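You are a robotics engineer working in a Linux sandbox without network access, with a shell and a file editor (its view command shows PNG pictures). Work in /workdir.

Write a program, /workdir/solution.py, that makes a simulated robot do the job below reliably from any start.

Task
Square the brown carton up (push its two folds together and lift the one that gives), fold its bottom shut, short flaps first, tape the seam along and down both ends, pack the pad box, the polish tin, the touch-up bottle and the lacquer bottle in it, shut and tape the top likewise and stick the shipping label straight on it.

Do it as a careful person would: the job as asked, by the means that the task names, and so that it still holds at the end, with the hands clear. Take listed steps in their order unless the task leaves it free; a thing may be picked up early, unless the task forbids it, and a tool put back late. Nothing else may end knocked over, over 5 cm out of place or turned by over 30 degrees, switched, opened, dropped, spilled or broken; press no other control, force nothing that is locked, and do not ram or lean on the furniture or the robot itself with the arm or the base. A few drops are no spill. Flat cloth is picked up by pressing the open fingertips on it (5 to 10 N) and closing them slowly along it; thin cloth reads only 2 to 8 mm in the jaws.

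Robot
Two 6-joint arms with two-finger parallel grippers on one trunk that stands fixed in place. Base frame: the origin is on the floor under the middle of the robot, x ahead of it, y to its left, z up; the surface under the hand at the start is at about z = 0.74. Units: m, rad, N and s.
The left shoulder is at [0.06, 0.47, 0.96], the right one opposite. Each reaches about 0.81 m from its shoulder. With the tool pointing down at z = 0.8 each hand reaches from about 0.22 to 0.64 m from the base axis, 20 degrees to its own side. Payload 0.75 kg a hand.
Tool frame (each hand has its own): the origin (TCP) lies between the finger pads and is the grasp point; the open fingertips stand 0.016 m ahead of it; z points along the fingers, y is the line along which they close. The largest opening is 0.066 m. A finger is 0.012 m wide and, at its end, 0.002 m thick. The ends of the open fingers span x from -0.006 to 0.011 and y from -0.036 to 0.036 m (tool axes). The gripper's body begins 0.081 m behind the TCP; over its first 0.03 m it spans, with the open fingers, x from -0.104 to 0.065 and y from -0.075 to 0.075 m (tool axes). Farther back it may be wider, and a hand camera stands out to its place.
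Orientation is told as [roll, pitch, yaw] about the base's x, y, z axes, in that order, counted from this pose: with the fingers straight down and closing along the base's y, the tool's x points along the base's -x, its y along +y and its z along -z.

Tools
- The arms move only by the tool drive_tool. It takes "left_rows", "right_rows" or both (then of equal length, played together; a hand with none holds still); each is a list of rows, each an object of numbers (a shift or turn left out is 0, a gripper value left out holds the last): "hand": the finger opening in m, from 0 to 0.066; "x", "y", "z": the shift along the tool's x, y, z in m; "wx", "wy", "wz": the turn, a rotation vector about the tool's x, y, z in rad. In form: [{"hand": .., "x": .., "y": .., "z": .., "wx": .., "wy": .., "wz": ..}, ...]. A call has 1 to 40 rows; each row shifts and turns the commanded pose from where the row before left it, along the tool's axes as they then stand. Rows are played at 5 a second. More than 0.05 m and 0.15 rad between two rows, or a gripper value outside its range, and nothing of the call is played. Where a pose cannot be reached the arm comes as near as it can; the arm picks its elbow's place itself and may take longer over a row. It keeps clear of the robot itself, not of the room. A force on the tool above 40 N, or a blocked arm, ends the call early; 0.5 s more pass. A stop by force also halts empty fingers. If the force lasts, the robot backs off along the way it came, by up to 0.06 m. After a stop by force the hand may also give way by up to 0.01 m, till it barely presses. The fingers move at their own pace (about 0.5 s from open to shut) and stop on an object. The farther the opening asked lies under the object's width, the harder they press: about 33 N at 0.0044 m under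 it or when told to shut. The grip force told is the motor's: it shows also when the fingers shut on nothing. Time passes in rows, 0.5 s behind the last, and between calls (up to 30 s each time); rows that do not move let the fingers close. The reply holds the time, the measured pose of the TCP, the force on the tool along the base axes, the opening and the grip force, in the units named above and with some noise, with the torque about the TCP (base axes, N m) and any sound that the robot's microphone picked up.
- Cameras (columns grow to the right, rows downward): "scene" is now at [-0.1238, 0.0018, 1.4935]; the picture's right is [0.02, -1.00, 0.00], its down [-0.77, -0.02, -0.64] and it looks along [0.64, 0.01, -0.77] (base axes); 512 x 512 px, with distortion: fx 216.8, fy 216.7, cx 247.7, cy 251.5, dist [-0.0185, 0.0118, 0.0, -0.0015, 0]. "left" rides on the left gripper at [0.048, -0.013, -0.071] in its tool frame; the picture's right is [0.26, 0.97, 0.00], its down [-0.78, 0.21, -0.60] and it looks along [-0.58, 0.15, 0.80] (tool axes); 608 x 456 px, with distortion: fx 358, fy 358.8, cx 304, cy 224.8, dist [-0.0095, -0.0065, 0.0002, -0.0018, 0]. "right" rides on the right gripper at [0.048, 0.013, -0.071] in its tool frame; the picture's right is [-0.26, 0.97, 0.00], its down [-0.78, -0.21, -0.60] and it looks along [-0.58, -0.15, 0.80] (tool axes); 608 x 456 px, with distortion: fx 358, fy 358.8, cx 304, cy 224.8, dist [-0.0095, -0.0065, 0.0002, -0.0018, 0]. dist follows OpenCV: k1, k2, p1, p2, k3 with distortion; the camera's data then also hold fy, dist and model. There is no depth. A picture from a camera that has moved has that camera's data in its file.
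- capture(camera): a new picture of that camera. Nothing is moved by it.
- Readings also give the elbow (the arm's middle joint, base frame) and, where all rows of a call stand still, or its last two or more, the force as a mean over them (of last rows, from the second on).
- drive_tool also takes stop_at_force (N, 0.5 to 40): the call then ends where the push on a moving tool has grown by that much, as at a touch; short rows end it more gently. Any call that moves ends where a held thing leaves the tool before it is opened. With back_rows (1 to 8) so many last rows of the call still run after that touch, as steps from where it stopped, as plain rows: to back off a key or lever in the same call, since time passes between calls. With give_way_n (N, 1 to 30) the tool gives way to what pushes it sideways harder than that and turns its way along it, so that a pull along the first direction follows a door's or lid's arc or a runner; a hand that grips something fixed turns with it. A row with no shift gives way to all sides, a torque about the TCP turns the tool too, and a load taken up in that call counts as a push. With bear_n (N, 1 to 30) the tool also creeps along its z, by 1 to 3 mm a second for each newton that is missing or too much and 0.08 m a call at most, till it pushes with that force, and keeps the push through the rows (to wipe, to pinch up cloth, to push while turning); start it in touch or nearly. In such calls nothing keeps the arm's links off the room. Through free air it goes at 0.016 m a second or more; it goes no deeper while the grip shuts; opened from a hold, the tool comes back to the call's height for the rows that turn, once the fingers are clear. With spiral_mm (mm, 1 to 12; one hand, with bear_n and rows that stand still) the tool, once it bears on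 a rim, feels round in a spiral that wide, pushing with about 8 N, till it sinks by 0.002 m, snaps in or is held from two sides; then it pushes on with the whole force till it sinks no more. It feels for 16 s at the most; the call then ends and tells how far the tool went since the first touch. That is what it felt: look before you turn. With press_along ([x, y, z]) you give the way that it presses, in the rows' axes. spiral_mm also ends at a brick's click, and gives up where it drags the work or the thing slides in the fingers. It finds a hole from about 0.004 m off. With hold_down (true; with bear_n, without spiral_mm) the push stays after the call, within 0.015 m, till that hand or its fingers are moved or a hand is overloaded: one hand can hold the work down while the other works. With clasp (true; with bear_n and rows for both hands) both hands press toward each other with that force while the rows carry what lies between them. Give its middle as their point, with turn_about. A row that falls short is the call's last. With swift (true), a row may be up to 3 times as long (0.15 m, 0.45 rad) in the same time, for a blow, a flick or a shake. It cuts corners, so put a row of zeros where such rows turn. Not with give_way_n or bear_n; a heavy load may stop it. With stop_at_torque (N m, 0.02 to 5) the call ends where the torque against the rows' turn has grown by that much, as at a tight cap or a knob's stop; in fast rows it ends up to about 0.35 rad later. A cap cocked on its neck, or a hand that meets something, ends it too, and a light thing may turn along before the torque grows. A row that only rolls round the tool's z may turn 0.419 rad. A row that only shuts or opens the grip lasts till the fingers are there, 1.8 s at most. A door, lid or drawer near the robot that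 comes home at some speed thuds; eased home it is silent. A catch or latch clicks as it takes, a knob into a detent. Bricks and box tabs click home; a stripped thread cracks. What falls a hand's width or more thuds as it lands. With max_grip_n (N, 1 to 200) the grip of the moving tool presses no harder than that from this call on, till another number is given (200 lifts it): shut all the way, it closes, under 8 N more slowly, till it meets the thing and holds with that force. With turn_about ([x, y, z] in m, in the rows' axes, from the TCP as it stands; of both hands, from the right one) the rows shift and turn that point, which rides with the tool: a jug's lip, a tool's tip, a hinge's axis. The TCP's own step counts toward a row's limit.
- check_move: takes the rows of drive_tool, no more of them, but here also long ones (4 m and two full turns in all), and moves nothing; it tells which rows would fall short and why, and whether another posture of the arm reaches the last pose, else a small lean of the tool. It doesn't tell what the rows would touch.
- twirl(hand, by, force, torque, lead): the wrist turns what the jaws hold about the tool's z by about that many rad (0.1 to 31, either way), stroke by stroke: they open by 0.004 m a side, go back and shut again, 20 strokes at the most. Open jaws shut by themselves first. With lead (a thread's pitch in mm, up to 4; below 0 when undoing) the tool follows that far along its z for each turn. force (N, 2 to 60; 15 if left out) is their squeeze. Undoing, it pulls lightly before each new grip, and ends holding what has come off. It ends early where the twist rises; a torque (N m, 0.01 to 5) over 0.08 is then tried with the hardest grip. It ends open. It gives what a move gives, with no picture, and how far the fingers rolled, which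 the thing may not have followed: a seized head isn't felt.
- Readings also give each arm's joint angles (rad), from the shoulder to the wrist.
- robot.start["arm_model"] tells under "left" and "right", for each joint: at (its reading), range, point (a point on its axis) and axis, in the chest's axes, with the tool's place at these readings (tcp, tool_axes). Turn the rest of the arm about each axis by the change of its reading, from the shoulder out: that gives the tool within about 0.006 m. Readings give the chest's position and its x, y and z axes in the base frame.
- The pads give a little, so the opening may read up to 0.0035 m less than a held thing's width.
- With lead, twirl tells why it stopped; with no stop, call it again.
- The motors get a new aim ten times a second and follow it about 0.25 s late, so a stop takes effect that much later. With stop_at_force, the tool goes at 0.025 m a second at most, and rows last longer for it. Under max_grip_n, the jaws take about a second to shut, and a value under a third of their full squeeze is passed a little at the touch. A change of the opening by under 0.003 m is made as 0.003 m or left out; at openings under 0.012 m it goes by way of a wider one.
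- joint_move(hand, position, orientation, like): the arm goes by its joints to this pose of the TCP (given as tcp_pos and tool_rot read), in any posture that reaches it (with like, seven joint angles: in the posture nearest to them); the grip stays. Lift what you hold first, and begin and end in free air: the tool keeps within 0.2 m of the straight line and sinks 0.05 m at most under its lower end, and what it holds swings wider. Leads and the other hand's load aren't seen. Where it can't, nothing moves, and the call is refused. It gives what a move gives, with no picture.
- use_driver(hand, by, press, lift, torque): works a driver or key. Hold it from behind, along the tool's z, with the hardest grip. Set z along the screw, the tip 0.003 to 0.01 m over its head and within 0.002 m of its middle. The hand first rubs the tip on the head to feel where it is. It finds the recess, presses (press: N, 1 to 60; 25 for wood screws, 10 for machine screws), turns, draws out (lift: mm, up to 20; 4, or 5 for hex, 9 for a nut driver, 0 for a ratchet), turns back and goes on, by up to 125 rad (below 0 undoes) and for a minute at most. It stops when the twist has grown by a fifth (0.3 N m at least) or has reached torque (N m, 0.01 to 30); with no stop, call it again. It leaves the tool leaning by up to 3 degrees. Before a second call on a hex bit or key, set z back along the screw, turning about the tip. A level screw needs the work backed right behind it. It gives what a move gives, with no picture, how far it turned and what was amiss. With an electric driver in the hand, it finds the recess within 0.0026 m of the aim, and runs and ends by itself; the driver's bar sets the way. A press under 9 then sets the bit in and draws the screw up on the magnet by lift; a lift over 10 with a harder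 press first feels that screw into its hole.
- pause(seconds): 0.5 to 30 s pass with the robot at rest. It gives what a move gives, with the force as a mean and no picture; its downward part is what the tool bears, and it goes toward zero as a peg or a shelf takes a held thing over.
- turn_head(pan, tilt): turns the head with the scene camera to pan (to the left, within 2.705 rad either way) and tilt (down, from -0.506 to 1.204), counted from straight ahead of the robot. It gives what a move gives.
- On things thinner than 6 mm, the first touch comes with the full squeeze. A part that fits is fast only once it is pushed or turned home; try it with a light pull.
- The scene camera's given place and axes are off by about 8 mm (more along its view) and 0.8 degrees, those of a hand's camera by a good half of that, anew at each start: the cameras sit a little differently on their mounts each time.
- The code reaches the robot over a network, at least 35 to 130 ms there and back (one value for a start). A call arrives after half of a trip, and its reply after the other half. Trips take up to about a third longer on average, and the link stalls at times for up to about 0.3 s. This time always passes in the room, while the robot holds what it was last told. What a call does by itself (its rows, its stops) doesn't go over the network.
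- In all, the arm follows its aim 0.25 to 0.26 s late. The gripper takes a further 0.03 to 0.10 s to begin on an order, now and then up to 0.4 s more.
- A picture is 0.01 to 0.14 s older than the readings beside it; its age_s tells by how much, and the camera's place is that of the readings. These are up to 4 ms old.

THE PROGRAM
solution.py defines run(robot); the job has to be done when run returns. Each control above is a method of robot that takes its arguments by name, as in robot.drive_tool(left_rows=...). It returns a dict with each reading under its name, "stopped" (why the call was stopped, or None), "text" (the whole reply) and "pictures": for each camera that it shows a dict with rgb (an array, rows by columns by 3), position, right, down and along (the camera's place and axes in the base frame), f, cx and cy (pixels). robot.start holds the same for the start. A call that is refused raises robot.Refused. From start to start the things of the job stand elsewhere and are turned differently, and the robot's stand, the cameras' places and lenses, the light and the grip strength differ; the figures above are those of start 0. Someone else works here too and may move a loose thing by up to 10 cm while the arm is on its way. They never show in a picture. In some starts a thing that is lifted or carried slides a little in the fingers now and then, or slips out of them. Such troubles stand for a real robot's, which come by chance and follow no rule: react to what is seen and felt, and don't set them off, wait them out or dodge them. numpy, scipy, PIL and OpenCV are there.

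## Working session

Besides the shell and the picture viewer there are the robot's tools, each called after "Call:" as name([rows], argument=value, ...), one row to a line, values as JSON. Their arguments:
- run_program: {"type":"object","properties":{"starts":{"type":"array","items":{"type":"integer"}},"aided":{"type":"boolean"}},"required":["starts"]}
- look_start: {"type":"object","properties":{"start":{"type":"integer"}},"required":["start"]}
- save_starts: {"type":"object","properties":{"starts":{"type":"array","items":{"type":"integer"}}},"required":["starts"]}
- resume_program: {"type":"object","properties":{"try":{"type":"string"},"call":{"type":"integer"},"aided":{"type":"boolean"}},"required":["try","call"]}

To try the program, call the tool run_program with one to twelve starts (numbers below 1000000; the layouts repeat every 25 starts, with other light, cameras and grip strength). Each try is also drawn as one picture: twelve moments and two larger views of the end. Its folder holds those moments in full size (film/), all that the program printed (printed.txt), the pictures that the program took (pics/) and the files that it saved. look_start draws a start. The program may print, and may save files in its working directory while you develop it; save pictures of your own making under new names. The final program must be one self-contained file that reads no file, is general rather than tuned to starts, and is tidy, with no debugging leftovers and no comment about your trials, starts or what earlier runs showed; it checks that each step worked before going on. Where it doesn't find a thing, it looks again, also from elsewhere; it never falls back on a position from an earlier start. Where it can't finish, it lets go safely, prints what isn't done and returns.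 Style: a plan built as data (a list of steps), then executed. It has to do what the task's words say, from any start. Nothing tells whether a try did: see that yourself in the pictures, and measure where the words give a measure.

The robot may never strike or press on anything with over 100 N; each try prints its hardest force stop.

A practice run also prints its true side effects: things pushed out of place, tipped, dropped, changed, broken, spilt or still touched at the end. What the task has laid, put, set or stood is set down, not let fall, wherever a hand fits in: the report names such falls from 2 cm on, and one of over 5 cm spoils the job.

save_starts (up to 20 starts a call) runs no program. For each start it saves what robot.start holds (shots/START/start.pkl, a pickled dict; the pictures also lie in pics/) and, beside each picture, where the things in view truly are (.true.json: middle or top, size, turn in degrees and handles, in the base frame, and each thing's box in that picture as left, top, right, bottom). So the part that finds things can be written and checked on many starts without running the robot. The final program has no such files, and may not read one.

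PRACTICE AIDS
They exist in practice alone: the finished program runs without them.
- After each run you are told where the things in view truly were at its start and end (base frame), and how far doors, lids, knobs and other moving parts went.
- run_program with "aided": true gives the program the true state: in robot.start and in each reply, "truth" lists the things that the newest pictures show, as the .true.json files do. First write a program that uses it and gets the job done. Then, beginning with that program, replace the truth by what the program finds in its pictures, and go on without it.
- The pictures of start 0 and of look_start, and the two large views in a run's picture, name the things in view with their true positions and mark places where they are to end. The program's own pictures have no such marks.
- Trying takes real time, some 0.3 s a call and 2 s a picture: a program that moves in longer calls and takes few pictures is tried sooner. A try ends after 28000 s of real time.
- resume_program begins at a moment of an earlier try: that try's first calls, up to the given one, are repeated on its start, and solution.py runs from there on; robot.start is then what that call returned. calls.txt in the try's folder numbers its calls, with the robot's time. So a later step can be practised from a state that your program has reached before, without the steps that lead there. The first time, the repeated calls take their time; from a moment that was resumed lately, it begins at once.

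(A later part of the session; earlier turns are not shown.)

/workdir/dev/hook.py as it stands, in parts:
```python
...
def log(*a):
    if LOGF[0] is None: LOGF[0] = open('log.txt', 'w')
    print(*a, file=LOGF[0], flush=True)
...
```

```bash
cd /workdir && for s in 3 8; do echo "=== $s"; awk '/^## tape/{p=1} /^## (turn|stick)/{p=0} p' runs/081_start$s/log.txt | grep -v -E 'fit |meas |MOVED' | cut -c1-230 | head -75; done
```

```text
=== 3
## tape the bottom #434 c108 t=802
   #450 c111 take_gun wait kb=52 lw=87 rb=88 mid(350 14 861) c(303 68 861) y-137 t90 | miss (-2 0 -2) (-2 0 -1) op (22 66) 
   #452 c111 take_gun wait kb=52 lw=87 rb=88 mid(350 14 861) c(303 68 861) y-137 t90 | miss (-2 -2 -4) (-2 0 -1) op (22 66) ROLLER (444 205 -113) pitch 127 roll 48 yaw 26 | mine (439 212 -119)
   #463 c116 roll -0.13,-0.043,92,0,0 fb=52 kb=52 lb=90 lw=87 rb=88 mid(350 14 861) c(303 68 861) y-137 t90 | miss (0 1 -3) (-2 0 0) op (22 66) ROLLER (-131 10 -41) pitch 91 roll 1 yaw 0 | mine (-128 3 -46)
   #468 c116 lay_tape 0.065,0,0,20 fb=90 kb=90 lb=90 lw=87 rb=90 mid(351 13 861) c(304 67 862) y-137 t90 | miss (1 1 2) (-6 -1 0) op (22 65) ROLLER (-134 8 -37) pitch 90 roll 0 yaw 0 | mine (-128 -1 -41)
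   #469 c116 roll -0.118,-0.043,92,0,0 fb=90 kb=90 lb=90 lw=87 rb=90 mid(351 13 861) c(304 67 862) y-137 t90 | miss (-1 -2 2) (-6 -1 -1) op (22 65) ROLLER (-125 7 -38) pitch 90 roll 0 yaw 0 | mine (-120 -1 -41)
   #470 c116 roll -0.115,-0.043,92,5.5,0 fb=90 kb=90 lb=90 lw=87 rb=90 mid(351 13 862) c(304 67 862) y-137 t90 | miss (6 3 0) (-6 -1 -1) op (22 65) ROLLER (-115 9 -40) pitch 90 roll 1 yaw 0 | mine (-107 -1 -43)
   #471 c116 roll -0.115,-0.043,92,6.6,0 fb=90 kb=90 lb=90 lw=87 rb=90 mid(352 13 862) c(304 67 862) y-137 t90 | miss (12 3 1) (-6 -1 -1) op (22 65) ROLLER (-117 3 -42) pitch 88 roll 0 yaw 0 | mine (-100 -4 -42)
   > #472 heard: rip | sweep<roll
   #472 c116 roll -0.115,-0.043,92,7.97,0 fb=90 kb=90 lb=90 lw=87 rb=90 mid(352 13 862) c(304 67 862) y-137 t90 | miss (14 6 1) (-6 -1 -1) op (23 66) ROLLER (-116 8 -44) pitch 87 roll 0 yaw 0 | mine (-93 1 -42)
   #473 c116 roll -0.115,-0.012,92,5.5,1 fb=90 kb=90 lb=90 lw=87 rb=90 mid(352 13 862) c(304 67 862) y-137 t90 | miss (15 7 2) (-6 -1 -1) op (23 66) ROLLER (-116 6 -12) pitch 87 roll 0 yaw 0 | mine (-93 -2 -10)
   > #474 heard: rip | sweep<roll
   #474 c116 roll -0.115,-0.012,92,6.6,1.2 fb=90 kb=90 lb=90 lw=87 rb=90 mid(352 13 862) c(304 67 862) y-137 t90 | miss (16 7 4) (-6 -1 0) op (23 66) ROLLER (-115 9 -9) pitch 86 roll 0 yaw -1 | mine (-93 0 -7)
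   #475 c116 roll -0.115,-0.004,92,0,1 fb=90 kb=90 lb=90 lw=87 rb=90 mid(352 13 862) c(304 67 862) y-137 t90 | miss (2 0 4) (-6 -1 0) op (22 66) ROLLER (-119 7 0) pitch 90 roll 0 yaw 0 | mine (-113 -2 0)
   #476 c116 roll -0.088,0.012,92,0,-7 fb=90 kb=90 lb=90 lw=87 rb=90 mid(351 13 861) c(304 67 862) y-137 t90 | miss (2 2 0) (-6 -1 0) op (22 65) ROLLER (-91 7 12) pitch 90 roll 1 yaw 1 | mine (-86 0 12)
   > #477 heard: rip | sweep<roll
   #477 c116 roll -0.091,0.012,92,0,-14 fb=90 kb=90 lb=90 lw=87 rb=90 mid(351 13 861) c(304 67 861) y-137 t90 | miss (-10 -2 -13) (-6 -1 0) op (22 65) ROLLER (-114 23 -1) pitch 89 roll 4 yaw 0 | mine (-110 13 -2)
   #478 c116 roll -0.069,0.012,88,0,-14 fb=90 kb=90 lb=90 lw=87 rb=90 mid(352 13 861) c(304 67 862) y-137 t90 | miss (-24 -11 -18) (-6 -1 0) op (23 65) ROLLER (-116 23 -7) pitch 78 roll 4 yaw -2 | mine (-95 12 -7)
   #479 c116 roll -0.069,0.012,88,0,-16.8 fb=90 kb=90 lb=90 lw=87 rb=90 mid(352 13 861) c(304 67 862) y-137 t90 | miss (-27 -11 -22) (-6 -1 0) op (23 65) ROLLER (-116 32 -11) pitch 76 roll 4 yaw 0 | mine (-90 23 -10)
   #480 c116 roll -0.069,0.012,88,0,-20.3 fb=90 kb=90 lb=90 lw=87 rb=90 mid(352 13 861) c(305 67 862) y-137 t90 | miss (-25 -11 -27) (-5 0 0) op (23 65) ROLLER (-115 33 -16) pitch 77 roll 5 yaw -1 | mine (-90 24 -15)
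   > #481 heard: snap | sweep<lay_tape
   #481 c116 lay_tape -0.03,-0.16,0.05,0 fb=90 kb=90 lb=90 lw=87 rb=90 mid(390 43 861) c(350 103 861) y-144 t90 | miss (-5 -2 -26) (1 -1 1) op (22 66) ROLLER (-118 16 -15) pitch 84 roll 5 yaw -9 | mine (-60 15 -13)
   #482 c116 roll -0.047,0.012,80.3,0,-14 fb=90 kb=90 lb=90 lw=87 rb=90 mid(409 56 861) c(369 116 861) y-143 t90 | miss (-3 0 -20) (1 -2 1) op (22 66) ROLLER (-116 13 -9) pitch 78 roll 4 yaw -5 | mine (-37 11 -7)
   #483 c116 roll -0.047,0.012,80.3,0,-16.8 fb=90 kb=90 lb=90 lw=87 rb=90 mid(410 56 861) c(369 116 861) y-143 t90 | miss (-1 1 -24) (0 -2 1) op (22 66) ROLLER (-124 2 -13) pitch 78 roll 4 yaw -6 | mine (-44 -1 -11)
   #484 c116 roll -0.047,0.012,80.3,0,-20.3 fb=90 kb=90 lb=90 lw=87 rb=90 mid(410 56 861) c(369 116 861) y-143 t90 | miss (-2 2 -30) (0 -2 2) op (22 66) ROLLER (-125 5 -18) pitch 79 roll 5 yaw -6 | mine (-46 3 -16)
   #485 c116 roll -0.025,0.012,72.7,0,-13.4 fb=90 kb=90 lb=90 lw=87 rb=90 mid(423 66 861) c(382 125 861) y-143 t90 | miss (-2 1 -20) (-1 -2 2) op (22 66) ROLLER (-117 9 -10) pitch 72 roll 3 yaw -4 | mine (-21 2 -9)
   #486 c116 roll -0.025,0.012,72.7,0,-16.1 fb=90 kb=90 lb=90 lw=87 rb=90 mid(424 66 861) c(383 125 861) y-143 t90 | miss (1 3 -24) (-1 -3 3) op (22 66) ROLLER (-117 8 -14) pitch 73 roll 4 yaw -5 | mine (-21 -1 -13)
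   #487 c116 roll -0.025,0.012,72.7,0,-19.4 fb=90 kb=90 lb=90 lw=87 rb=90 mid(424 66 861) c(383 125 861) y-143 t90 | miss (0 3 -29) (-1 -3 3) op (22 66) ROLLER (-119 14 -18) pitch 73 roll 5 yaw -5 | mine (-21 4 -17)
   #488 c116 roll -0.003,0.012,65,0,-12.5 fb=90 kb=90 lb=89 lw=87 rb=89 mid(444 79 861) c(402 138 861) y-142 t90 | miss (1 2 -20) (-1 -3 3) op (22 66) ROLLER (-117 16 -11) pitch 65 roll 3 yaw -4 | mine (4 3 -10)
   #489 c116 roll -0.003,0.012,65,0,-15 fb=90 kb=90 lb=89 lw=87 rb=89 mid(444 79 861) c(402 138 861) y-142 t90 | miss (2 5 -22) (-1 -3 4) op (22 66) ROLLER (-120 16 -14) pitch 66 roll 3 yaw -3 | mine (1 3 -13)
   #490 c116 roll -0.003,0.012,65,0,-18.2 fb=90 kb=90 lb=89 lw=87 rb=89 mid(444 79 861) c(402 138 861) y-142 t90 | miss (2 5 -28) (-1 -3 4) op (22 66) ROLLER (-118 20 -20) pitch 67 roll 4 yaw -3 | mine (3 7 -19)
   #491 c116 roll 0.019,0.012,58.4,0,-11.6 fb=90 kb=90 lb=89 lw=87 rb=89 mid(460 91 861) c(419 150 861) y-142 t90 | miss (0 4 -17) (-1 -3 4) op (22 66) ROLLER (-116 21 -10) pitch 59 roll 2 yaw -3 | mine (25 6 -9)
   #492 c116 roll 0.019,0.012,58.4,0,-14 fb=90 kb=90 lb=89 lw=87 rb=89 mid(460 91 861) c(419 150 861) y-142 t90 | miss (1 4 -20) (-1 -3 4) op (22 66) ROLLER (-119 17 -14) pitch 60 roll 2 yaw -2 | mine (23 1 -13)
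   #493 c116 roll 0.019,0.012,58.4,0,-16.9 fb=90 kb=90 lb=89 lw=87 rb=89 mid(460 91 861) c(419 150 861) y-142 t90 | miss (1 6 -23) (-1 -3 5) op (22 66) ROLLER (-117 21 -18) pitch 61 roll 2 yaw -2 | mine (25 8 -16)
   #494 c116 roll 0.041,0.012,51.9,0,-10.8 fb=90 kb=90 lb=89 lw=87 rb=89 mid(475 102 861) c(434 161 861) y-143 t90 | miss (-1 2 -17) (-1 -3 5) op (22 66) ROLLER (-116 24 -11) pitch 53 roll 2 yaw -3 | mine (44 6 -10)
   #495 c116 roll 0.041,0.012,51.9,0,-12.9 fb=90 kb=90 lb=89 lw=87 rb=89 mid(478 104 861) c(437 163 861) y-143 t90 | miss (-1 3 -21) (-1 -3 5) op (22 66) ROLLER (-119 19 -17) pitch 54 roll 2 yaw -3 | mine (44 2 -16)
   #496 c116 roll 0.041,0.012,51.9,0,-15.6 fb=90 kb=90 lb=89 lw=87 rb=89 mid(482 106 861) c(440 164 861) y-142 t90 | miss (1 5 -21) (-1 -3 5) op (22 66) ROLLER (-118 22 -19) pitch 56 roll 1 yaw -1 | mine (48 2 -17)
   #497 c116 roll 0.063,0.012,45.5,0,-9.88 fb=90 kb=90 lb=89 lw=87 rb=89 mid(495 114 861) c(454 173 861) y-142 t90 | miss (1 3 -13) (-1 -3 5) op (22 66) ROLLER (-116 26 -9) pitch 47 roll 1 yaw -3 | mine (68 3 -8)
   #498 c116 roll 0.063,0.012,45.5,0,-11.9 fb=90 kb=90 lb=89 lw=87 rb=89 mid(495 115 861) c(454 174 861) y-142 t90 | miss (1 4 -17) (-1 -3 5) op (22 66) ROLLER (-120 24 -15) pitch 48 roll 1 yaw -2 | mine (64 2 -14)
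   #499 c116 roll 0.063,0.012,45.5,0,-14.3 fb=90 kb=90 lb=89 lw=87 rb=89 mid(497 117 861) c(456 176 861) y-142 t90 | miss (1 4 -21) (-1 -3 6) op (22 66) ROLLER (-122 26 -20) pitch 49 roll 1 yaw -2 | mine (65 5 -19)
   #500 c116 roll 0.085,0.012,39,0,-9 fb=90 kb=90 lb=89 lw=87 rb=89 mid(512 130 861) c(471 188 861) y-143 t90 | miss (0 2 -15) (-1 -3 6) op (22 66) ROLLER (-120 24 -11) pitch 41 roll 1 yaw -4 | mine (87 2 -11)
   #501 c116 roll 0.085,0.012,39,0,-10.8 fb=90 kb=90 lb=89 lw=87 rb=89 mid(514 130 861) c(473 190 861) y-143 t90 | miss (0 3 -16) (-1 -3 6) op (22 66) ROLLER (-122 25 -15) pitch 42 roll 1 yaw -3 | mine (86 2 -14)
   #502 c116 roll 0.085,0.012,39,0,-13 fb=90 kb=90 lb=89 lw=87 rb=89 mid(518 134 861) c(477 193 861) y-142 t90 | miss (1 4 -19) (-1 -3 6) op (22 66) ROLLER (-126 23 -20) pitch 43 roll 0 yaw -2 | mine (88 1 -20)
   FAIL #502 c116 the tape does not run along the seam @ tape_seam>lay_tape
   LET GO #502 c116 t=976
   LOOK #523 c122 (514 133 912) y37.0 [ 87 104  72  83  90] | true fb=90 kb=90 lb=89 lw=87 rb=89 mid(518 134 861) c(477 193 861) y-142 t90
   FAIL check #535 c128
   #542 c131 slide_box 0.345,0.015,0.911,41,0.03,0.05 fb=90 kb=90 lb=89 lw=87 rb=89 mid(352 13 861) c(302 64 861) y-133 t90 | miss (-2 -1 0) (-1 -1 -1) op (57 57) 
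   LOOK #547 c134 (347 13 912) y46.2 [ 87 102  93  88  93] | true fb=90 kb=90 lb=89 lw=87 rb=89 mid(352 13 861) c(302 64 861) y-133 t90
   #553 c137 slide_box 0.345,0.015,0.911,41,0.03,0.05 fb=90 kb=90 lb=89 lw=87 rb=89 mid(349 13 861) c(302 67 861) y-137 t90 | miss (-2 -1 1) (0 -1 -1) op (57 57) 
   LOOK #558 c140 (344 13 912) y42.5 [88 98 93 87 92] | true fb=90 kb=90 lb=89 lw=87 rb=89 mid(349 13 861) c(302 67 861) y-137 t90
   #575 c143 take_gun wait kb=90 rb=89 c(302 67 861) y-137 t90 | miss (-2 -2 -2) (0 -3 -1) op (22 66) 
   #577 c143 take_gun wait kb=90 lb=89 rb=89 c(302 67 861) y-137 t90 | miss (-1 -1 -5) (0 -3 -1) op (22 66) ROLLER (449 199 -114) pitch 128 roll 48 yaw 26 | mine (444 207 -120)
   #589 c148 roll -0.13,-0.043,92,0,0 fb=90 kb=90 lb=89 rb=89 c(302 67 861) y-137 t90 | miss (0 0 -2) (-1 -3 0) op (22 66) ROLLER (-133 10 -42) pitch 90 roll 1 yaw 0 | mine (-129 1 -45)
   #594 c148 lay_tape 0.065,0,0,20 fb=90 kb=90 lb=90 rb=90 c(303 69 863) y-137 t90 | miss (1 1 3) (-1 -5 0) op (22 66) ROLLER (-134 10 -37) pitch 90 roll 1 yaw -1 | mine (-129 0 -40)
   #595 c148 roll -0.118,-0.043,92,0,0 fb=90 kb=90 lb=90 rb=90 c(303 69 863) y-137 t90 | miss (-1 0 1) (-1 -5 0) op (22 66) ROLLER (-121 10 -39) pitch 90 roll 1 yaw 0 | mine (-119 0 -42)
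   > #596 heard: rip | sweep<roll
   #596 c148 roll -0.115,-0.043,92,5.5,0 fb=90 kb=90 lb=90 rb=90 c(303 69 863) y-137 t90 | miss (7 4 -1) (-1 -5 0) op (22 66) ROLLER (-116 9 -41) pitch 89 roll 1 yaw -1 | mine (-105 0 -43)
   #597 c148 roll -0.115,-0.012,92,5.5,1 fb=90 kb=90 lb=90 rb=90 c(303 69 863) y-137 t90 | miss (9 6 3) (-1 -5 0) op (22 66) ROLLER (-112 9 -7) pitch 89 roll 1 yaw 0 | mine (-101 -2 -9)
   > #598 heard: rip, rip, rip | sweep<roll
   #598 c148 roll -0.115,-0.012,92,6.6,1.2 fb=90 kb=90 lb=90 rb=90 c(303 69 863) y-137 t90 | miss (12 8 3) (0 -5 0) op (23 66) ROLLER (-112 11 -8) pitch 88 roll 1 yaw -2 | mine (-95 0 -9)
   #599 c148 roll -0.115,-0.004,92,0,1 fb=90 kb=90 lb=90 rb=90 c(303 69 863) y-137 t90 | miss (3 3 4) (-1 -5 0) op (22 66) ROLLER (-116 6 2) pitch 90 roll 1 yaw 1 | mine (-111 0 0)
   > #600 heard: rip | sweep<roll
   #600 c148 roll -0.088,0.012,92,0,-7 fb=90 kb=90 lb=90 rb=90 c(302 69 862) y-137 t90 | miss (2 3 0) (-1 -5 0) op (22 66) ROLLER (-90 11 13) pitch 89 roll 2 yaw 0 | mine (-86 3 11)
   #601 c148 roll -0.091,0.012,92,0,-14 fb=90 kb=90 lb=90 rb=90 c(302 68 861) y-136 t90 | miss (1 4 -3) (-2 -5 -1) op (22 65) ROLLER (-92 11 12) pitch 91 roll 2 yaw -1 | mine (-93 1 9)
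   #602 c148 roll -0.091,0.012,92,0,-16.8 fb=90 kb=90 lb=90 rb=90 c(302 68 861) y-136 t90 | miss (-2 3 -4) (-2 -5 -1) op (22 66) ROLLER (-93 9 11) pitch 92 roll 3 yaw 1 | mine (-96 1 8)
   #603 c148 roll -0.091,0.012,92,0,-20.3 fb=90 kb=90 lb=90 rb=90 c(302 68 861) y-136 t90 | miss (-6 2 -4) (-2 -5 -1) op (22 66) ROLLER (-91 12 12) pitch 92 roll 3 yaw 0 | mine (-96 0 8)
   #604 c148 roll -0.069,0.012,88,0,-14 fb=90 kb=90 lb=90 rb=90 c(302 68 861) y-136 t90 | miss (-6 1 -4) (-2 -5 -1) op (22 66) ROLLER (-68 10 12) pitch 87 roll 3 yaw 1 | mine (-71 3 8)
   > #605 heard: rip | sweep<roll
   #605 c148 roll -0.069,0.012,88,0,-16.8 fb=90 kb=90 lb=90 rb=90 c(302 68 861) y-136 t90 | miss (-6 2 -4) (-2 -4 -1) op (22 66) ROLLER (-62 11 12) pitch 88 roll 3 yaw -1 | mine (-67 -1 8)
   #606 c148 lay_tape -0.03,-0.16,0.05,0 fb=90 kb=90 lb=90 rb=90 c(302 68 861) y-136 t90 | miss (-6 3 -4) (1 -2 0) op (22 66) ROLLER (-62 11 12) pitch 87 roll 3 yaw 0 | mine (-67 0 8)
   > #607 heard: rip, rip | sweep<roll
   #607 c148 roll -0.047,0.012,80.3,0,-14 fb=90 kb=90 lb=90 rb=90 c(302 68 861) y-136 t90 | miss (-3 2 -4) (0 -3 1) op (22 66) ROLLER (-43 11 12) pitch 79 roll 3 yaw 1 | mine (-44 0 9)
   > #608 heard: rip | sweep<roll
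   #608 c148 roll -0.025,0.012,72.7,0,-13.4 fb=90 kb=90 lb=90 rb=90 c(302 68 861) y-136 t90 | miss (-3 3 -3) (-1 -3 1) op (22 66) ROLLER (-22 12 12) pitch 72 roll 3 yaw 0 | mine (-22 0 9)
=== 8
## tape the bottom #421 c113 t=788
   #435 c116 take_gun wait fb=52 kt=2 lb=90 lw=87 rb=88 mid(340 8 861) c(294 63 861) y-138 t90 | miss (0 0 -1) (-2 -1 1) op (22 66) 
   #437 c116 take_gun wait fb=52 kb=52 lb=90 lw=87 rb=88 mid(340 8 861) c(294 63 861) y-138 t90 | miss (-3 1 -4) (-2 -1 1) op (22 66) ROLLER (345 132 -114) pitch 131 roll 48 yaw 30 | mine (341 134 -120)
   #448 c121 roll -0.13,-0.043,92,0,0 fb=52 kb=52 kt=2 lb=90 lw=87 rb=88 mid(340 8 861) c(294 63 861) y-138 t90 | miss (2 -1 -7) (-2 -1 1) op (22 66) ROLLER (-131 4 -49) pitch 91 roll 0 yaw 0 | mine (-127 0 -50)
   #453 c121 lay_tape 0.065,0,0,20 fb=90 kb=90 lb=90 lw=87 rb=90 mid(341 8 862) c(295 64 862) y-138 t90 | miss (0 1 2) (-6 0 0) op (22 66) ROLLER (-135 3 -41) pitch 90 roll 0 yaw 0 | mine (-131 0 -41)
   #454 c121 roll -0.118,-0.043,92,0,0 fb=90 kb=90 lb=90 lw=88 rb=90 mid(341 9 862) c(295 64 862) y-138 t90 | miss (1 -1 2) (-6 0 0) op (22 66) ROLLER (-125 1 -41) pitch 90 roll 0 yaw 0 | mine (-119 -1 -41)
   > #455 heard: rip | sweep<roll
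   #455 c121 roll -0.115,-0.043,92,5.5,0 fb=90 kb=90 lb=90 lw=88 rb=90 mid(342 9 862) c(295 64 862) y-138 t90 | miss (5 3 2) (-6 0 0) op (22 66) ROLLER (-116 1 -41) pitch 90 roll 0 yaw 0 | mine (-107 -1 -41)
   > #456 heard: rip | sweep<roll
   #456 c121 roll -0.115,-0.012,92,5.5,1 fb=90 kb=90 lb=90 lw=88 rb=90 mid(342 9 862) c(295 64 862) y-138 t90 | miss (7 6 6) (-6 0 1) op (22 66) ROLLER (-116 4 -9) pitch 89 roll 0 yaw -2 | mine (-104 0 -8)
   #457 c121 roll -0.115,-0.004,92,0,1 fb=90 kb=90 lb=90 lw=88 rb=90 mid(342 9 862) c(295 64 862) y-138 t90 | miss (4 3 3) (-6 0 1) op (22 66) ROLLER (-120 2 -3) pitch 89 roll 0 yaw 0 | mine (-110 0 -2)
   #458 c121 roll -0.088,0.012,92,0,-7 fb=90 kb=90 lb=90 lw=88 rb=90 mid(341 9 862) c(295 64 862) y-138 t90 | miss (3 2 1) (-6 0 0) op (22 66) ROLLER (-94 2 12) pitch 89 roll 0 yaw -1 | mine (-85 1 13)
   > #459 heard: rip | sweep<roll
   #459 c121 roll -0.091,0.012,92,0,-14 fb=90 kb=90 lb=90 lw=88 rb=90 mid(340 9 861) c(293 64 861) y-138 t90 | miss (3 4 -1) (-7 0 0) op (22 65) ROLLER (-95 5 12) pitch 91 roll 0 yaw 0 | mine (-92 3 11)
   #460 c121 roll -0.069,0.012,88,0,-14 fb=90 kb=90 lb=90 lw=88 rb=91 mid(340 9 861) c(293 64 861) y-138 t90 | miss (-6 1 -1) (-7 0 0) op (22 65) ROLLER (-82 9 12) pitch 86 roll 1 yaw -1 | mine (-81 4 11)
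   > #461 heard: rip | sweep<roll
   #461 c121 roll -0.069,0.012,88,0,-16.8 fb=90 kb=90 lb=90 lw=88 rb=91 mid(340 9 861) c(293 64 861) y-138 t90 | miss (-6 2 -2) (-7 0 0) op (22 65) ROLLER (-68 10 12) pitch 87 roll 3 yaw -2 | mine (-68 0 10)
   #462 c121 lay_tape -0.03,-0.16,0.05,0 fb=90 kb=90 lb=90 lw=88 rb=91 mid(340 10 861) c(294 64 861) y-138 t90 | miss (-6 2 -2) (-1 0 3) op (22 66) ROLLER (-68 10 12) pitch 87 roll 3 yaw 0 | mine (-67 0 10)
   > #463 heard: rip, rip | sweep<roll
   #463 c121 roll -0.047,0.012,80.3,0,-14 fb=90 kb=90 lb=90 lw=88 rb=91 mid(340 10 861) c(294 64 861) y-138 t90 | miss (-3 2 -2) (-1 0 3) op (22 66) ROLLER (-42 10 12) pitch 80 roll 3 yaw -1 | mine (-42 0 10)
   > #464 heard: rip | sweep<roll
   #464 c121 roll -0.025,0.012,72.7,0,-13.4 fb=90 kb=90 lb=90 lw=88 rb=91 mid(340 10 861) c(294 64 861) y-138 t90 | miss (-3 2 -2) (-1 0 3) op (22 66) ROLLER (-25 10 12) pitch 73 roll 3 yaw 0 | mine (-24 0 10)
   > #465 heard: rip | sweep<roll
   #465 c121 roll -0.003,0.012,65,0,-12.5 fb=90 kb=90 lb=90 lw=88 rb=91 mid(340 10 861) c(294 64 861) y-138 t90 | miss (-2 4 -1) (-2 0 3) op (22 66) ROLLER (0 13 12) pitch 65 roll 3 yaw 1 | mine (3 1 10)
   > #466 heard: rip | sweep<roll
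   #466 c121 roll 0.019,0.012,58.4,0,-11.6 fb=90 kb=90 lb=90 lw=88 rb=91 mid(340 10 861) c(294 64 861) y-138 t90 | miss (-3 1 -3) (-2 0 3) op (22 66) ROLLER (9 10 12) pitch 57 roll 3 yaw 1 | mine (13 0 8)
   > #467 heard: rip, rip | sweep<roll
   #467 c121 roll 0.041,0.012,51.9,0,-10.8 fb=90 kb=90 lb=90 lw=88 rb=91 mid(340 10 861) c(294 64 861) y-138 t90 | miss (-2 0 -3) (-2 0 4) op (22 66) ROLLER (37 10 12) pitch 50 roll 3 yaw 1 | mine (42 -2 8)
   > #468 heard: rip | sweep<roll
   #468 c121 roll 0.063,0.012,45.5,0,-9.88 fb=90 kb=90 lb=90 lw=88 rb=91 mid(340 10 861) c(294 64 861) y-138 t90 | miss (-2 1 -2) (-2 -1 4) op (22 66) ROLLER (61 12 12) pitch 45 roll 3 yaw 1 | mine (65 0 8)
   > #469 heard: rip | sweep<roll
   #469 c121 roll 0.085,0.012,39,0,-9 fb=90 kb=90 lb=90 lw=88 rb=91 mid(340 10 861) c(294 64 861) y-138 t90 | miss (-1 1 -2) (-2 -1 4) op (22 66) ROLLER (82 10 11) pitch 38 roll 2 yaw 2 | mine (86 0 7)
   #470 c121 lay_tape -0.05,0,0,15 fb=90 kb=90 lb=90 lw=88 rb=91 mid(340 10 861) c(294 64 861) y-138 t90 | miss (-1 1 -2) (0 -1 0) op (22 66) ROLLER (83 11 11) pitch 38 roll 2 yaw 2 | mine (86 -1 7)
   > #471 heard: rip | sweep<roll
   #471 c121 roll 0.121,-0.011,35,0,-1 fb=90 kb=90 lb=90 lw=88 rb=91 mid(340 10 861) c(294 64 861) y-138 t90 | miss (1 3 2) (0 -1 0) op (22 66) ROLLER (122 12 -6) pitch 33 roll 2 yaw 1 | mine (126 0 -11)
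   > #472 heard: rip | sweep<roll
   #472 c121 roll 0.115,-0.011,35,-6.5,-1 fb=90 kb=90 lb=90 lw=88 rb=91 mid(340 10 861) c(293 64 861) y-138 t90 | miss (-2 0 -1) (0 -1 0) op (22 66) ROLLER (116 12 -15) pitch 36 roll 2 yaw 1 | mine (113 4 -12)
   > #473 heard: rip | sweep<roll
   #473 c121 roll 0.115,-0.04,35,-6.5,-1 fb=90 kb=90 lb=90 lw=88 rb=91 mid(340 10 861) c(293 64 861) y-138 t90 | miss (-4 -2 3) (-1 -1 0) op (22 66) ROLLER (116 8 -41) pitch 37 roll 2 yaw 1 | mine (111 -1 -36)
   > #474 heard: rip, snap | sweep<roll
   #474 c121 roll 0.135,0.03,58,0,0 fb=90 kb=90 lb=90 lw=88 rb=91 mid(340 10 861) c(293 64 861) y-138 t90 | miss (0 2 -1) (-1 -1 0) op (22 66) ROLLER (145 12 27) pitch 61 roll 2 yaw 0 | mine (137 2 29)
   #475 c121 lay_tape -0.03,-0.16,0.05,0 fb=90 kb=90 lb=90 lw=88 rb=91 mid(340 10 861) c(293 64 861) y-138 t90 | miss (0 2 0) (0 -1 0) op (22 66) ROLLER (146 11 28) pitch 61 roll 2 yaw 0 | mine (137 2 30)
   LOOK #486 c124 (337 14 912) y42.2 [88 94 86 86 85] | true fb=90 kb=90 lb=90 lw=88 rb=91 mid(340 10 861) c(293 64 861) y-138 t90
## tape the top #749 c206 t=1440
   #765 c209 take_gun wait ft=52 kb=90 kt=52 lb=89 lt=89 lw=88 rb=89 rt=90 mid(346 -5 792) c(397 -55 792) y-136 t90 | miss (0 0 -1) (-1 -2 -1) op (22 66) 
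   #767 c209 take_gun wait ft=52 kb=90 kt=52 lb=89 lt=89 lw=88 rt=90 mid(346 -5 792) c(397 -55 792) y-136 t90 | miss (-3 2 -5) (-2 -3 -1) op (22 66) ROLLER (358 136 -46) pitch 130 roll 48 yaw 28 | mine (353 139 -51)
   #778 c214 roll -0.13,-0.043,92,0,0 ft=52 kb=90 kt=52 lb=89 lt=89 lw=88 rb=89 rt=90 mid(346 -5 792) c(397 -55 792) y-136 t90 | miss (2 1 -8) (-2 -3 -1) op (22 66) ROLLER (-130 4 -50) pitch 91 roll 0 yaw -1 | mine (-126 2 -50)
   #783 c214 lay_tape 0.065,0,0,20 ft=90 kb=90 kt=89 lb=89 lt=90 lw=88 rb=89 rt=90 mid(347 -5 792) c(398 -55 792) y-136 t90 | miss (-1 -1 3) (-7 0 0) op (22 66) ROLLER (-137 0 -40) pitch 90 roll 0 yaw 0 | mine (-132 -2 -40)
   #784 c214 roll -0.118,-0.043,92,0,0 ft=90 kb=90 kt=89 lb=89 lt=90 lw=88 rb=89 rt=90 mid(347 -5 792) c(398 -55 792) y-136 t90 | miss (0 -3 3) (-7 0 0) op (22 66) ROLLER (-127 -2 -40) pitch 90 roll 0 yaw 1 | mine (-121 -3 -40)
   > #785 heard: rip | sweep<roll
   #785 c214 roll -0.115,-0.043,92,5.5,0 ft=90 kb=90 kt=89 lb=89 lt=90 lw=88 rb=89 rt=90 mid(347 -5 792) c(399 -55 792) y-136 t90 | miss (7 1 3) (-7 0 0) op (22 66) ROLLER (-116 0 -40) pitch 90 roll 0 yaw -1 | mine (-109 -5 -40)
   > #786 heard: rip | sweep<roll
   #786 c214 roll -0.115,-0.012,92,5.5,1 ft=90 kb=90 kt=90 lb=89 lt=90 lw=88 rb=89 rt=90 mid(348 -5 792) c(399 -55 792) y-136 t90 | miss (7 3 1) (-6 0 0) op (22 66) ROLLER (-115 7 -14) pitch 90 roll 0 yaw 0 | mine (-106 3 -14)
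   #787 c214 roll -0.115,-0.004,92,0,1 ft=90 kb=90 kt=90 lb=89 lt=90 lw=88 rb=89 rt=90 mid(348 -5 792) c(399 -55 792) y-136 t90 | miss (2 0 8) (-6 0 0) op (22 66) ROLLER (-122 1 3) pitch 89 roll -1 yaw 0 | mine (-114 -3 4)
   > #788 heard: rip | sweep<roll
   #788 c214 roll -0.088,0.012,92,0,-7 ft=90 kb=90 kt=90 lb=89 lt=90 lw=88 rb=89 rt=90 mid(348 -5 792) c(399 -55 792) y-136 t90 | miss (2 2 0) (-6 0 0) op (22 66) ROLLER (-95 5 11) pitch 89 roll 0 yaw -1 | mine (-87 0 11)
   #789 c214 roll -0.091,0.012,92,0,-14 ft=90 kb=90 kt=90 lb=89 lt=90 lw=88 rb=89 rt=90 mid(348 -5 792) c(399 -55 792) y-136 t90 | miss (-6 2 -4) (-6 0 0) op (22 66) ROLLER (-110 15 7) pitch 88 roll 0 yaw -1 | mine (-102 11 7)
   #790 c214 roll -0.091,0.012,92,0,-16.8 ft=90 kb=90 kt=90 lb=89 lt=90 lw=88 rb=89 rt=90 mid(348 -5 792) c(399 -55 792) y-136 t90 | miss (-20 -4 -17) (-6 1 0) op (22 66) ROLLER (-117 15 -7) pitch 87 roll 2 yaw -2 | mine (-109 9 -
   #791 c214 roll -0.091,0.012,92,0,-20.3 ft=90 kb=90 kt=90 lb=89 lt=90 lw=88 rb=89 rt=90 mid(348 -5 792) c(400 -55 792) y-136 t90 | miss (-18 -4 -11) (-6 1 0) op (22 66) ROLLER (-117 15 -1) pitch 85 roll 1 yaw -1 | mine (-107 12 
   #792 c214 roll -0.069,0.012,88,0,-14 ft=90 kb=90 kt=90 lb=89 lt=90 lw=88 rb=89 rt=90 mid(348 -4 792) c(400 -55 792) y-136 t90 | miss (-28 -10 -13) (-6 1 0) op (22 66) ROLLER (-117 25 -1) pitch 79 roll 2 yaw -2 | mine (-102 19 -
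   #793 c214 roll -0.069,0.012,88,0,-16.8 ft=90 kb=90 kt=90 lb=89 lt=90 lw=88 rb=89 rt=90 mid(348 -4 792) c(399 -54 792) y-136 t90 | miss (-32 -11 -20) (-6 1 0) op (23 66) ROLLER (-117 31 -8) pitch 77 roll 3 yaw -3 | mine (-95 27 
   #794 c214 roll -0.069,0.012,88,0,-20.3 ft=90 kb=90 kt=90 lb=89 lt=90 lw=88 rb=89 rt=90 mid(348 -4 792) c(399 -54 792) y-136 t90 | miss (-30 -9 -25) (-6 1 0) op (23 66) ROLLER (-116 31 -13) pitch 77 roll 3 yaw -2 | mine (-93 29 
   FAIL #794 c214 the tape does not take on the lid @ tape_seam>lay_tape
   LET GO #794 c214 t=1524
   > #797 heard: rip | glide<let_go
   > #800 heard: snap | travel<put_gun_back
   LOOK #815 c220 (374 24 842) y40.3 [ 92 101  90  83  92] | true ft=90 kt=90 lt=90 lw=88 rb=89 rt=90 mid(376 20 792) c(425 -33 792) y-140 t90
   FAIL check #827 c226
   #833 c229 slide_box 0.35,0.003,0.842,42,0.03,0.05 fb=90 ft=90 kb=90 kt=90 lt=90 lw=88 rt=90 mid(361 3 792) c(413 -47 792) y-136 t90 | miss (2 1 0) (1 0 2) op (57 57) 
   LOOK #838 c232 (358 8 842) y44.1 [92 99 91 82 92] | true fb=90 ft=90 kt=90 lt=90 lw=88 rt=90 mid(361 3 792) c(413 -47 792) y-136 t90
   #855 c235 take_gun wait fb=90 ft=90 kt=90 lt=90 lw=88 rt=90 mid(361 3 792) c(413 -47 792) y-136 t90 | miss (-1 -1 -1) (-1 -1 -1) op (22 66) 
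   #857 c235 take_gun wait fb=90 ft=90 kt=90 lt=90 lw=88 rt=90 mid(361 3 792) c(413 -47 792) y-136 t90 | miss (-2 1 -5) (-2 -1 -1) op (22 66) ROLLER (343 134 -46) pitch 130 roll 48 yaw 29 | mine (340 138 -50)
   #868 c240 roll -0.13,-0.043,92,0,0 fb=90 ft=90 kt=90 lt=90 lw=88 rt=90 mid(361 3 792) c(413 -47 792) y-136 t90 | miss (3 2 -5) (-2 -1 0) op (22 66) ROLLER (-129 5 -47) pitch 91 roll 0 yaw -1 | mine (-126 1 -48)
   #873 c240 lay_tape 0.065,0,0,20 fb=90 ft=90 kt=90 lt=90 lw=88 rt=90 mid(368 3 792) c(422 -44 792) y-133 t90 | miss (-1 -1 3) (0 -5 0) op (22 66) ROLLER (-139 15 -39) pitch 90 roll 0 yaw 2 | mine (-132 0 -40)
   #874 c240 roll -0.118,-0.043,92,0,0 fb=90 ft=90 kt=90 lt=90 lw=88 rt=90 mid(368 3 792) c(422 -44 792) y-133 t90 | miss (-1 -2 2) (1 -5 0) op (22 66) ROLLER (-128 13 -41) pitch 90 roll 0 yaw 3 | mine (-120 -1 -41)
```

```bash
cd /workdir && cat > dev/tp.py <<'E'
import re,sys,glob,numpy as np,collections
np.set_printoptions(suppress=True,precision=1,linewidth=200)
D=collections.OrderedDict()
for f in sorted(g for r in sys.argv[1:] for g in glob.glob('runs/%s_start*/log.txt'%r)):
    end=None
    for l in open(f):
        if l.startswith('##'): end=l.split()[3] if 'tape the' in l else None
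        m=re.search(r' roll (\S+) .*ROLLER \((.*?)\) pitch (-?\d+) roll (-?\d+) yaw (-?\d+) \| mine \((.*?)\)',l)
        if m and end:
            k=tuple(map(float,m.group(1).split(',')))
            t=np.array(m.group(2).split(),float); mi=np.array(m.group(6).split(),float)
            if abs(t[0]-k[0]*1000)<30: D.setdefault((end,m.group(1)),[]).append(np.r_[t,t-mi,float(m.group(3))-k[2],float(m.group(4))])
for end in ('bottom','top'):
  print(end)
  for (e,k),v in D.items():
    v=np.array(v)
    if e==end and len(v)>=5: print('%-30s n%2d true'%(k,len(v)),np.median(v[:,:3],0),'sd',v[:,:2].std(0),'| true-mine',np.median(v[:,3:6],0),'sd',v[:,3:5].std(0),'dp,roll',np.median(v[:,6:],0))
E
python3 dev/tp.py 081; for s in 21; do echo "=== $s"; awk '/^## tape/{p=1} /^## (turn|stick)/{p=0} p' runs/081_start$s/log.txt | grep -v -E 'fit |meas ' | sed -E 's/(fb|kb|lb|lw|rb|ft|kt|lt|rt)=[-0-9]+ //g' | cut -c1-200 | head -34 | tail -28; done
```

```text
bottom
-0.13,-0.043,92,0,0            n13 true [-130.    2.  -45.] sd [1.9 5.5] | true-mine [-2.  1.  2.] sd [2.  4.9] dp,roll [-1.  0.]
-0.118,-0.043,92,0,0           n13 true [-123.    1.  -41.] sd [2.2 4.7] | true-mine [-3.  2.  2.] sd [2.  4.6] dp,roll [-2.  0.]
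-0.115,-0.043,92,5.5,0         n13 true [-115.    1.  -41.] sd [1.3 4.8] | true-mine [-7.  1.  0.] sd [2.2 4.6] dp,roll [-2.  0.]
-0.115,-0.012,92,5.5,1         n13 true [-115.    1.  -10.] sd [1.6 4.6] | true-mine [-10.   1.  -1.] sd [4.9 4.8] dp,roll [-3.  0.]
-0.115,-0.004,92,0,1           n13 true [-118.    1.   -1.] sd [1.5 5. ] | true-mine [-7.  1.  0.] sd [2.  4.2] dp,roll [-2.  0.]
-0.088,0.012,92,0,-7           n13 true [-91.   2.  12.] sd [2.4 4.7] | true-mine [-5.  0.  0.] sd [2.5 4. ] dp,roll [-2.  0.]
-0.091,0.012,92,0,-14          n13 true [-93.   4.  11.] sd [7.6 5.9] | true-mine [-2.  2.  1.] sd [2.3 4.6] dp,roll [-2.  0.]
-0.091,0.012,92,0,-16.8        n 6 true [-93.   2.  11.] sd [8.5 3.9] | true-mine [ 3.  -1.5  1. ] sd [4.2 4.4] dp,roll [0. 0.]
-0.091,0.012,92,0,-20.3        n 6 true [-90.5   4.   11. ] sd [9.7 5.2] | true-mine [5.5 0.5 1.5] sd [5.  5.6] dp,roll [0. 1.]
-0.069,0.012,88,0,-14          n11 true [-77.   5.  11.] sd [5.6 2.8] | true-mine [2. 3. 1.] sd [3.4 2.3] dp,roll [-2.  1.]
-0.047,0.012,80.3,0,-14        n11 true [-42.   3.  12.] sd [2.2 3.8] | true-mine [2. 3. 1.] sd [2.3 3.6] dp,roll [-1.3  1. ]
-0.025,0.012,72.7,0,-13.4      n11 true [-23.   2.  12.] sd [2.  4.4] | true-mine [-1.  3.  2.] sd [1.9 4.1] dp,roll [-0.7  1. ]
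-0.003,0.012,65,0,-12.5        n11 true [ 0.  4. 11.] sd [4.3 4.6] | true-mine [-2.  2.  1.] sd [2.  4.3] dp,roll [0. 0.]
0.019,0.012,58.4,0,-11.6       n11 true [11.  1. 11.] sd [4.4 4.1] | true-mine [-4.  2.  2.] sd [2.4 3.8] dp,roll [-1.4  1. ]
0.041,0.012,51.9,0,-10.8       n11 true [36.  2. 11.] sd [2.2 3.9] | true-mine [-5.  1.  4.] sd [1.9 4.5] dp,roll [-1.9  0. ]
0.063,0.012,45.5,0,-9.88       n11 true [59.  0. 11.] sd [2.4 4.6] | true-mine [-5.  1.  4.] sd [1.9 4.4] dp,roll [-1.5  0. ]
0.085,0.012,39,0,-9            n11 true [81.  0. 11.] sd [2.4 4.2] | true-mine [-5.  2.  5.] sd [1.9 4.2] dp,roll [-1.  0.]
0.121,-0.011,35,0,-1           n11 true [123.   1.  -9.] sd [2.3 4.2] | true-mine [-2.  1.  2.] sd [1.8 4.5] dp,roll [-1.  0.]
0.115,-0.011,35,-6.5,-1        n11 true [116.   3. -17.] sd [1.8 4.2] | true-mine [ 7.  1. -7.] sd [3.  3.8] dp,roll [2. 0.]
0.115,-0.04,35,-6.5,-1         n11 true [116.   0. -45.] sd [1.6 3.8] | true-mine [ 8.  0. -8.] sd [2.7 3.7] dp,roll [3. 0.]
0.135,0.03,58,0,0              n11 true [147.   1.  26.] sd [2.7 4.9] | true-mine [11.  1. -5.] sd [3.6 4.3] dp,roll [3. 0.]
-0.115,-0.012,92,6.6,1.2       n 5 true [-114.    3.   -9.] sd [1.1 4.7] | true-mine [-18.   2.  -2.] sd [3.4 4.6] dp,roll [-4.  0.]
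top
-0.13,-0.043,92,0,0            n15 true [-129.    2.  -45.] sd [1.4 2.9] | true-mine [-2.  2.  2.] sd [1.3 3.3] dp,roll [-1.  0.]
-0.118,-0.043,92,0,0           n15 true [-123.    3.  -41.] sd [2.4 5.4] | true-mine [-3.  4.  2.] sd [2.1 4.5] dp,roll [-2.  0.]
-0.115,-0.043,92,5.5,0         n15 true [-116.    1.  -41.] sd [1.7 4.9] | true-mine [-7.  4.  0.] sd [2.1 4.8] dp,roll [-2.  0.]
-0.115,-0.012,92,5.5,1         n15 true [-115.    5.  -13.] sd [1.5 4.9] | true-mine [-12.   3.   0.] sd [3.8 4.8] dp,roll [-3.  0.]
-0.115,-0.004,92,0,1           n14 true [-119.     2.5    0. ] sd [2.6 5.4] | true-mine [-6.   3.5  1. ] sd [2.6 4.5] dp,roll [-2.  0.]
-0.088,0.012,92,0,-7           n14 true [-91.5   4.   11. ] sd [3.3 5. ] | true-mine [-6.   3.5  0.5] sd [2.7 3.9] dp,roll [-2.  0.]
-0.091,0.012,92,0,-14          n14 true [-95.5   8.   11. ] sd [8.  7.5] | true-mine [-1.   4.5  1.5] sd [3.9 5. ] dp,roll [-1.  0.]
-0.091,0.012,92,0,-16.8        n 9 true [-94.  10.  11.] sd [10.6  6.3] | true-mine [1. 4. 1.] sd [5.1 5.6] dp,roll [-1.  2.]
-0.091,0.012,92,0,-20.3        n 9 true [-93.  15.  11.] sd [11.3  6.6] | true-mine [2. 5. 2.] sd [6.2 4.8] dp,roll [-1.  2.]
-0.069,0.012,88,0,-14          n11 true [-75.   9.  11.] sd [4.5 4.6] | true-mine [2. 6. 2.] sd [2.4 4.6] dp,roll [-1.  1.]
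-0.047,0.012,80.3,0,-14        n 9 true [-41.   3.  11.] sd [2.3 3.2] | true-mine [1. 4. 2.] sd [2.4 2.9] dp,roll [-0.3  0. ]
-0.025,0.012,72.7,0,-13.4      n 9 true [-24.   2.  12.] sd [3.1 2.8] | true-mine [-1.  3.  2.] sd [1.5 2.8] dp,roll [-0.7  0. ]
-0.003,0.012,65,0,-12.5        n 9 true [ 0.  4. 11.] sd [3.6 2.5] | true-mine [-1.  3.  1.] sd [1.8 2.4] dp,roll [0. 0.]
0.019,0.012,58.4,0,-11.6       n 9 true [11.  2. 11.] sd [5.3 1.6] | true-mine [-4.  3.  3.] sd [2.8 2.2] dp,roll [-1.4  0. ]
0.041,0.012,51.9,0,-10.8       n 9 true [39.  2. 11.] sd [2.4 3. ] | true-mine [-5.  3.  3.] sd [2.9 2.8] dp,roll [-0.9  0. ]
0.063,0.012,45.5,0,-9.88       n 9 true [59.  3. 11.] sd [4.6 2.7] | true-mine [-5.  4.  4.] sd [2.5 2.9] dp,roll [-0.5  0. ]
0.085,0.012,39,0,-9            n 9 true [80.  2. 11.] sd [2.7 2.5] | true-mine [-5.  3.  4.] sd [2.6 2.5] dp,roll [-1.  0.]
0.121,-0.011,35,0,-1           n 9 true [123.   0. -10.] sd [3.8 2.1] | true-mine [-3.  1.  2.] sd [1.7 3.2] dp,roll [-1.  0.]
0.115,-0.011,35,-6.5,-1        n 9 true [116.   3. -21.] sd [0.7 2.5] | true-mine [ 6.  1. -7.] sd [3.4 2.7] dp,roll [2. 0.]
0.115,-0.04,35,-6.5,-1         n 9 true [116.   3. -46.] sd [1.1 3.3] | true-mine [  8.   2. -11.] sd [2.7 3.2] dp,roll [3. 0.]
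0.135,0.03,58,0,0              n 9 true [151.   1.  25.] sd [3.8 2.6] | true-mine [14.  1. -6.] sd [3.4 3.2] dp,roll [4. 0.]
-0.115,-0.043,92,6.6,0         n 5 true [-116.    2.  -43.] sd [1.  5.8] | true-mine [-15.   4.  -1.] sd [3.  5.1] dp,roll [-4.  0.]
-0.115,-0.012,92,6.6,1.2       n 7 true [-114.    3.  -10.] sd [2.6 3.7] | true-mine [-18.   4.  -1.] sd [3.7 3.9] dp,roll [-4.  0.]
=== 21
   > #441 heard: rip | sweep<roll
   #441 c118 roll -0.115,-0.043,92,5.5,0 mid(349 10 862) c(302 65 863) y-137 t90 | miss (3 3 3) (-5 2 1) op (22 65) ROLLER (-115 -6 -41) pitch 91 roll -3 yaw 0 | mine (-108 -1 -40)
   > #442 heard: rip | sweep<roll
   #442 c118 roll -0.115,-0.012,92,5.5,1 mid(349 10 862) c(302 65 863) y-137 t90 | miss (7 6 10) (-5 2 1) op (22 65) ROLLER (-116 -8 -8) pitch 89 roll -4 yaw -1 | mine (-104 -1 -5)
   #443 c118 roll -0.115,-0.004,92,0,1 mid(349 10 862) c(302 64 862) y-137 t90 | miss (3 3 7) (-5 2 1) op (22 65) ROLLER (-120 -8 -1) pitch 90 roll -3 yaw 0 | mine (-111 -2 1)
   > #444 heard: rip | sweep<roll
   #444 c118 roll -0.088,0.012,92,0,-7 mid(349 10 862) c(302 64 862) y-137 t90 | miss (3 3 3) (-5 2 1) op (22 65) ROLLER (-93 -4 13) pitch 90 roll -3 yaw -1 | mine (-85 -1 15)
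   #445 c118 roll -0.091,0.012,92,0,-14 mid(350 10 861) c(302 64 861) y-137 t90 | miss (-9 0 -13) (-5 1 1) op (22 65) ROLLER (-114 11 -3) pitch 89 roll 0 yaw 0 | mine (-109 17 -1)
   #446 c118 roll -0.091,0.012,92,0,-16.8 mid(350 10 861) c(302 64 862) y-137 t90 | miss (-19 -3 -19) (-5 1 1) op (22 65) ROLLER (-116 5 -9) pitch 87 roll 0 yaw 0 | mine (-109 10 -8)
   #447 c118 roll -0.091,0.012,92,0,-20.3 mid(350 10 861) c(303 64 862) y-137 t90 | miss (-20 -3 -20) (-5 1 1) op (22 65) ROLLER (-116 11 -11) pitch 87 roll 0 yaw -2 | mine (-109 15 -9)
   > #448 heard: rip | sweep<roll
   #448 c118 roll -0.069,0.012,88,0,-14 mid(350 10 861) c(303 64 862) y-137 t90 | miss (-27 -10 -17) (-5 2 1) op (22 65) ROLLER (-115 12 -8) pitch 81 roll 0 yaw -1 | mine (-102 17 -6)
   #449 c118 lay_tape -0.03,-0.16,0.05,0 mid(381 28 861) c(332 81 861) y-134 t90 | miss (-6 0 -16) (1 0 1) op (22 66) ROLLER (-115 17 -6) pitch 84 roll 0 yaw 1 | mine (-70 8 -4)
   #450 c118 roll -0.047,0.012,80.3,0,-14 mid(410 56 861) c(361 109 861) y-135 t90 | miss (-3 2 -19) (1 0 1) op (22 66) ROLLER (-115 18 -8) pitch 79 roll 0 yaw 1 | mine (-30 12 -6)
   #451 c118 roll -0.047,0.012,80.3,0,-16.8 mid(410 57 861) c(362 110 861) y-135 t90 | miss (-1 3 -23) (0 0 2) op (22 66) ROLLER (-130 4 -13) pitch 79 roll 0 yaw 2 | mine (-43 0 -10)
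   > #452 heard: snap | sweep<roll
   #452 c118 roll -0.047,0.012,80.3,0,-20.3 mid(410 57 861) c(362 110 861) y-135 t90 | miss (-1 3 -29) (0 0 2) op (22 66) ROLLER (-129 10 -18) pitch 80 roll 1 yaw 1 | mine (-45 4 -15)
   #453 c118 roll -0.025,0.012,72.7,0,-13.4 mid(419 64 861) c(370 117 861) y-135 t90 | miss (-1 2 -18) (0 0 2) op (22 66) ROLLER (-116 8 -8) pitch 72 roll 0 yaw 1 | mine (-19 1 -7)
   #454 c118 roll -0.025,0.012,72.7,0,-16.1 mid(419 64 861) c(370 117 861) y-135 t90 | miss (0 4 -23) (-1 -1 3) op (22 66) ROLLER (-119 7 -12) pitch 73 roll 0 yaw 2 | mine (-22 2 -11)
   #455 c118 roll -0.025,0.012,72.7,0,-19.4 mid(419 64 861) c(370 117 861) y-135 t90 | miss (0 5 -27) (-1 -1 4) op (22 66) ROLLER (-116 11 -17) pitch 74 roll 1 yaw 2 | mine (-21 7 -16)
   #456 c118 roll -0.003,0.012,65,0,-12.5 mid(436 80 861) c(387 133 861) y-136 t90 | miss (-2 3 -18) (-1 -1 4) op (22 66) ROLLER (-115 9 -8) pitch 66 roll 0 yaw 3 | mine (4 5 -8)
   #457 c118 roll -0.003,0.012,65,0,-15 mid(436 80 861) c(387 133 861) y-136 t90 | miss (1 5 -20) (-1 -1 4) op (22 66) ROLLER (-117 8 -11) pitch 66 roll 0 yaw 2 | mine (2 2 -11)
   #458 c118 roll -0.003,0.012,65,0,-18.2 mid(436 80 861) c(387 133 861) y-136 t90 | miss (0 4 -25) (-1 -1 5) op (22 66) ROLLER (-116 11 -16) pitch 67 roll 0 yaw 4 | mine (3 6 -15)
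   #459 c118 roll 0.019,0.012,58.4,0,-11.6 mid(452 94 861) c(404 148 861) y-136 t90 | miss (-2 4 -12) (-1 -1 5) op (22 66) ROLLER (-114 7 -4) pitch 60 roll -1 yaw 2 | mine (25 5 -4)
   #460 c118 roll 0.019,0.012,58.4,0,-14 mid(452 94 861) c(404 148 861) y-136 t90 | miss (-1 5 -16) (-1 -1 5) op (22 66) ROLLER (-116 8 -9) pitch 61 roll -1 yaw 1 | mine (24 2 -9)
   #461 c118 roll 0.019,0.012,58.4,0,-16.9 mid(452 94 861) c(404 148 861) y-136 t90 | miss (-1 6 -20) (-1 -1 6) op (22 66) ROLLER (-115 11 -14) pitch 62 roll -1 yaw 2 | mine (25 7 -14)
   #462 c118 roll 0.041,0.012,51.9,0,-10.8 mid(463 103 861) c(415 157 862) y-136 t90 | miss (-5 0 -13) (-1 -1 6) op (22 66) ROLLER (-115 10 -6) pitch 53 roll -1 yaw 1 | mine (40 7 -6)
   #463 c118 roll 0.041,0.012,51.9,0,-12.9 mid(465 103 863) c(416 156 863) y-135 t90 | miss (-5 0 -16) (-1 -1 6) op (22 66) ROLLER (-116 7 -9) pitch 54 roll -1 yaw 2 | mine (41 -1 -9)
```

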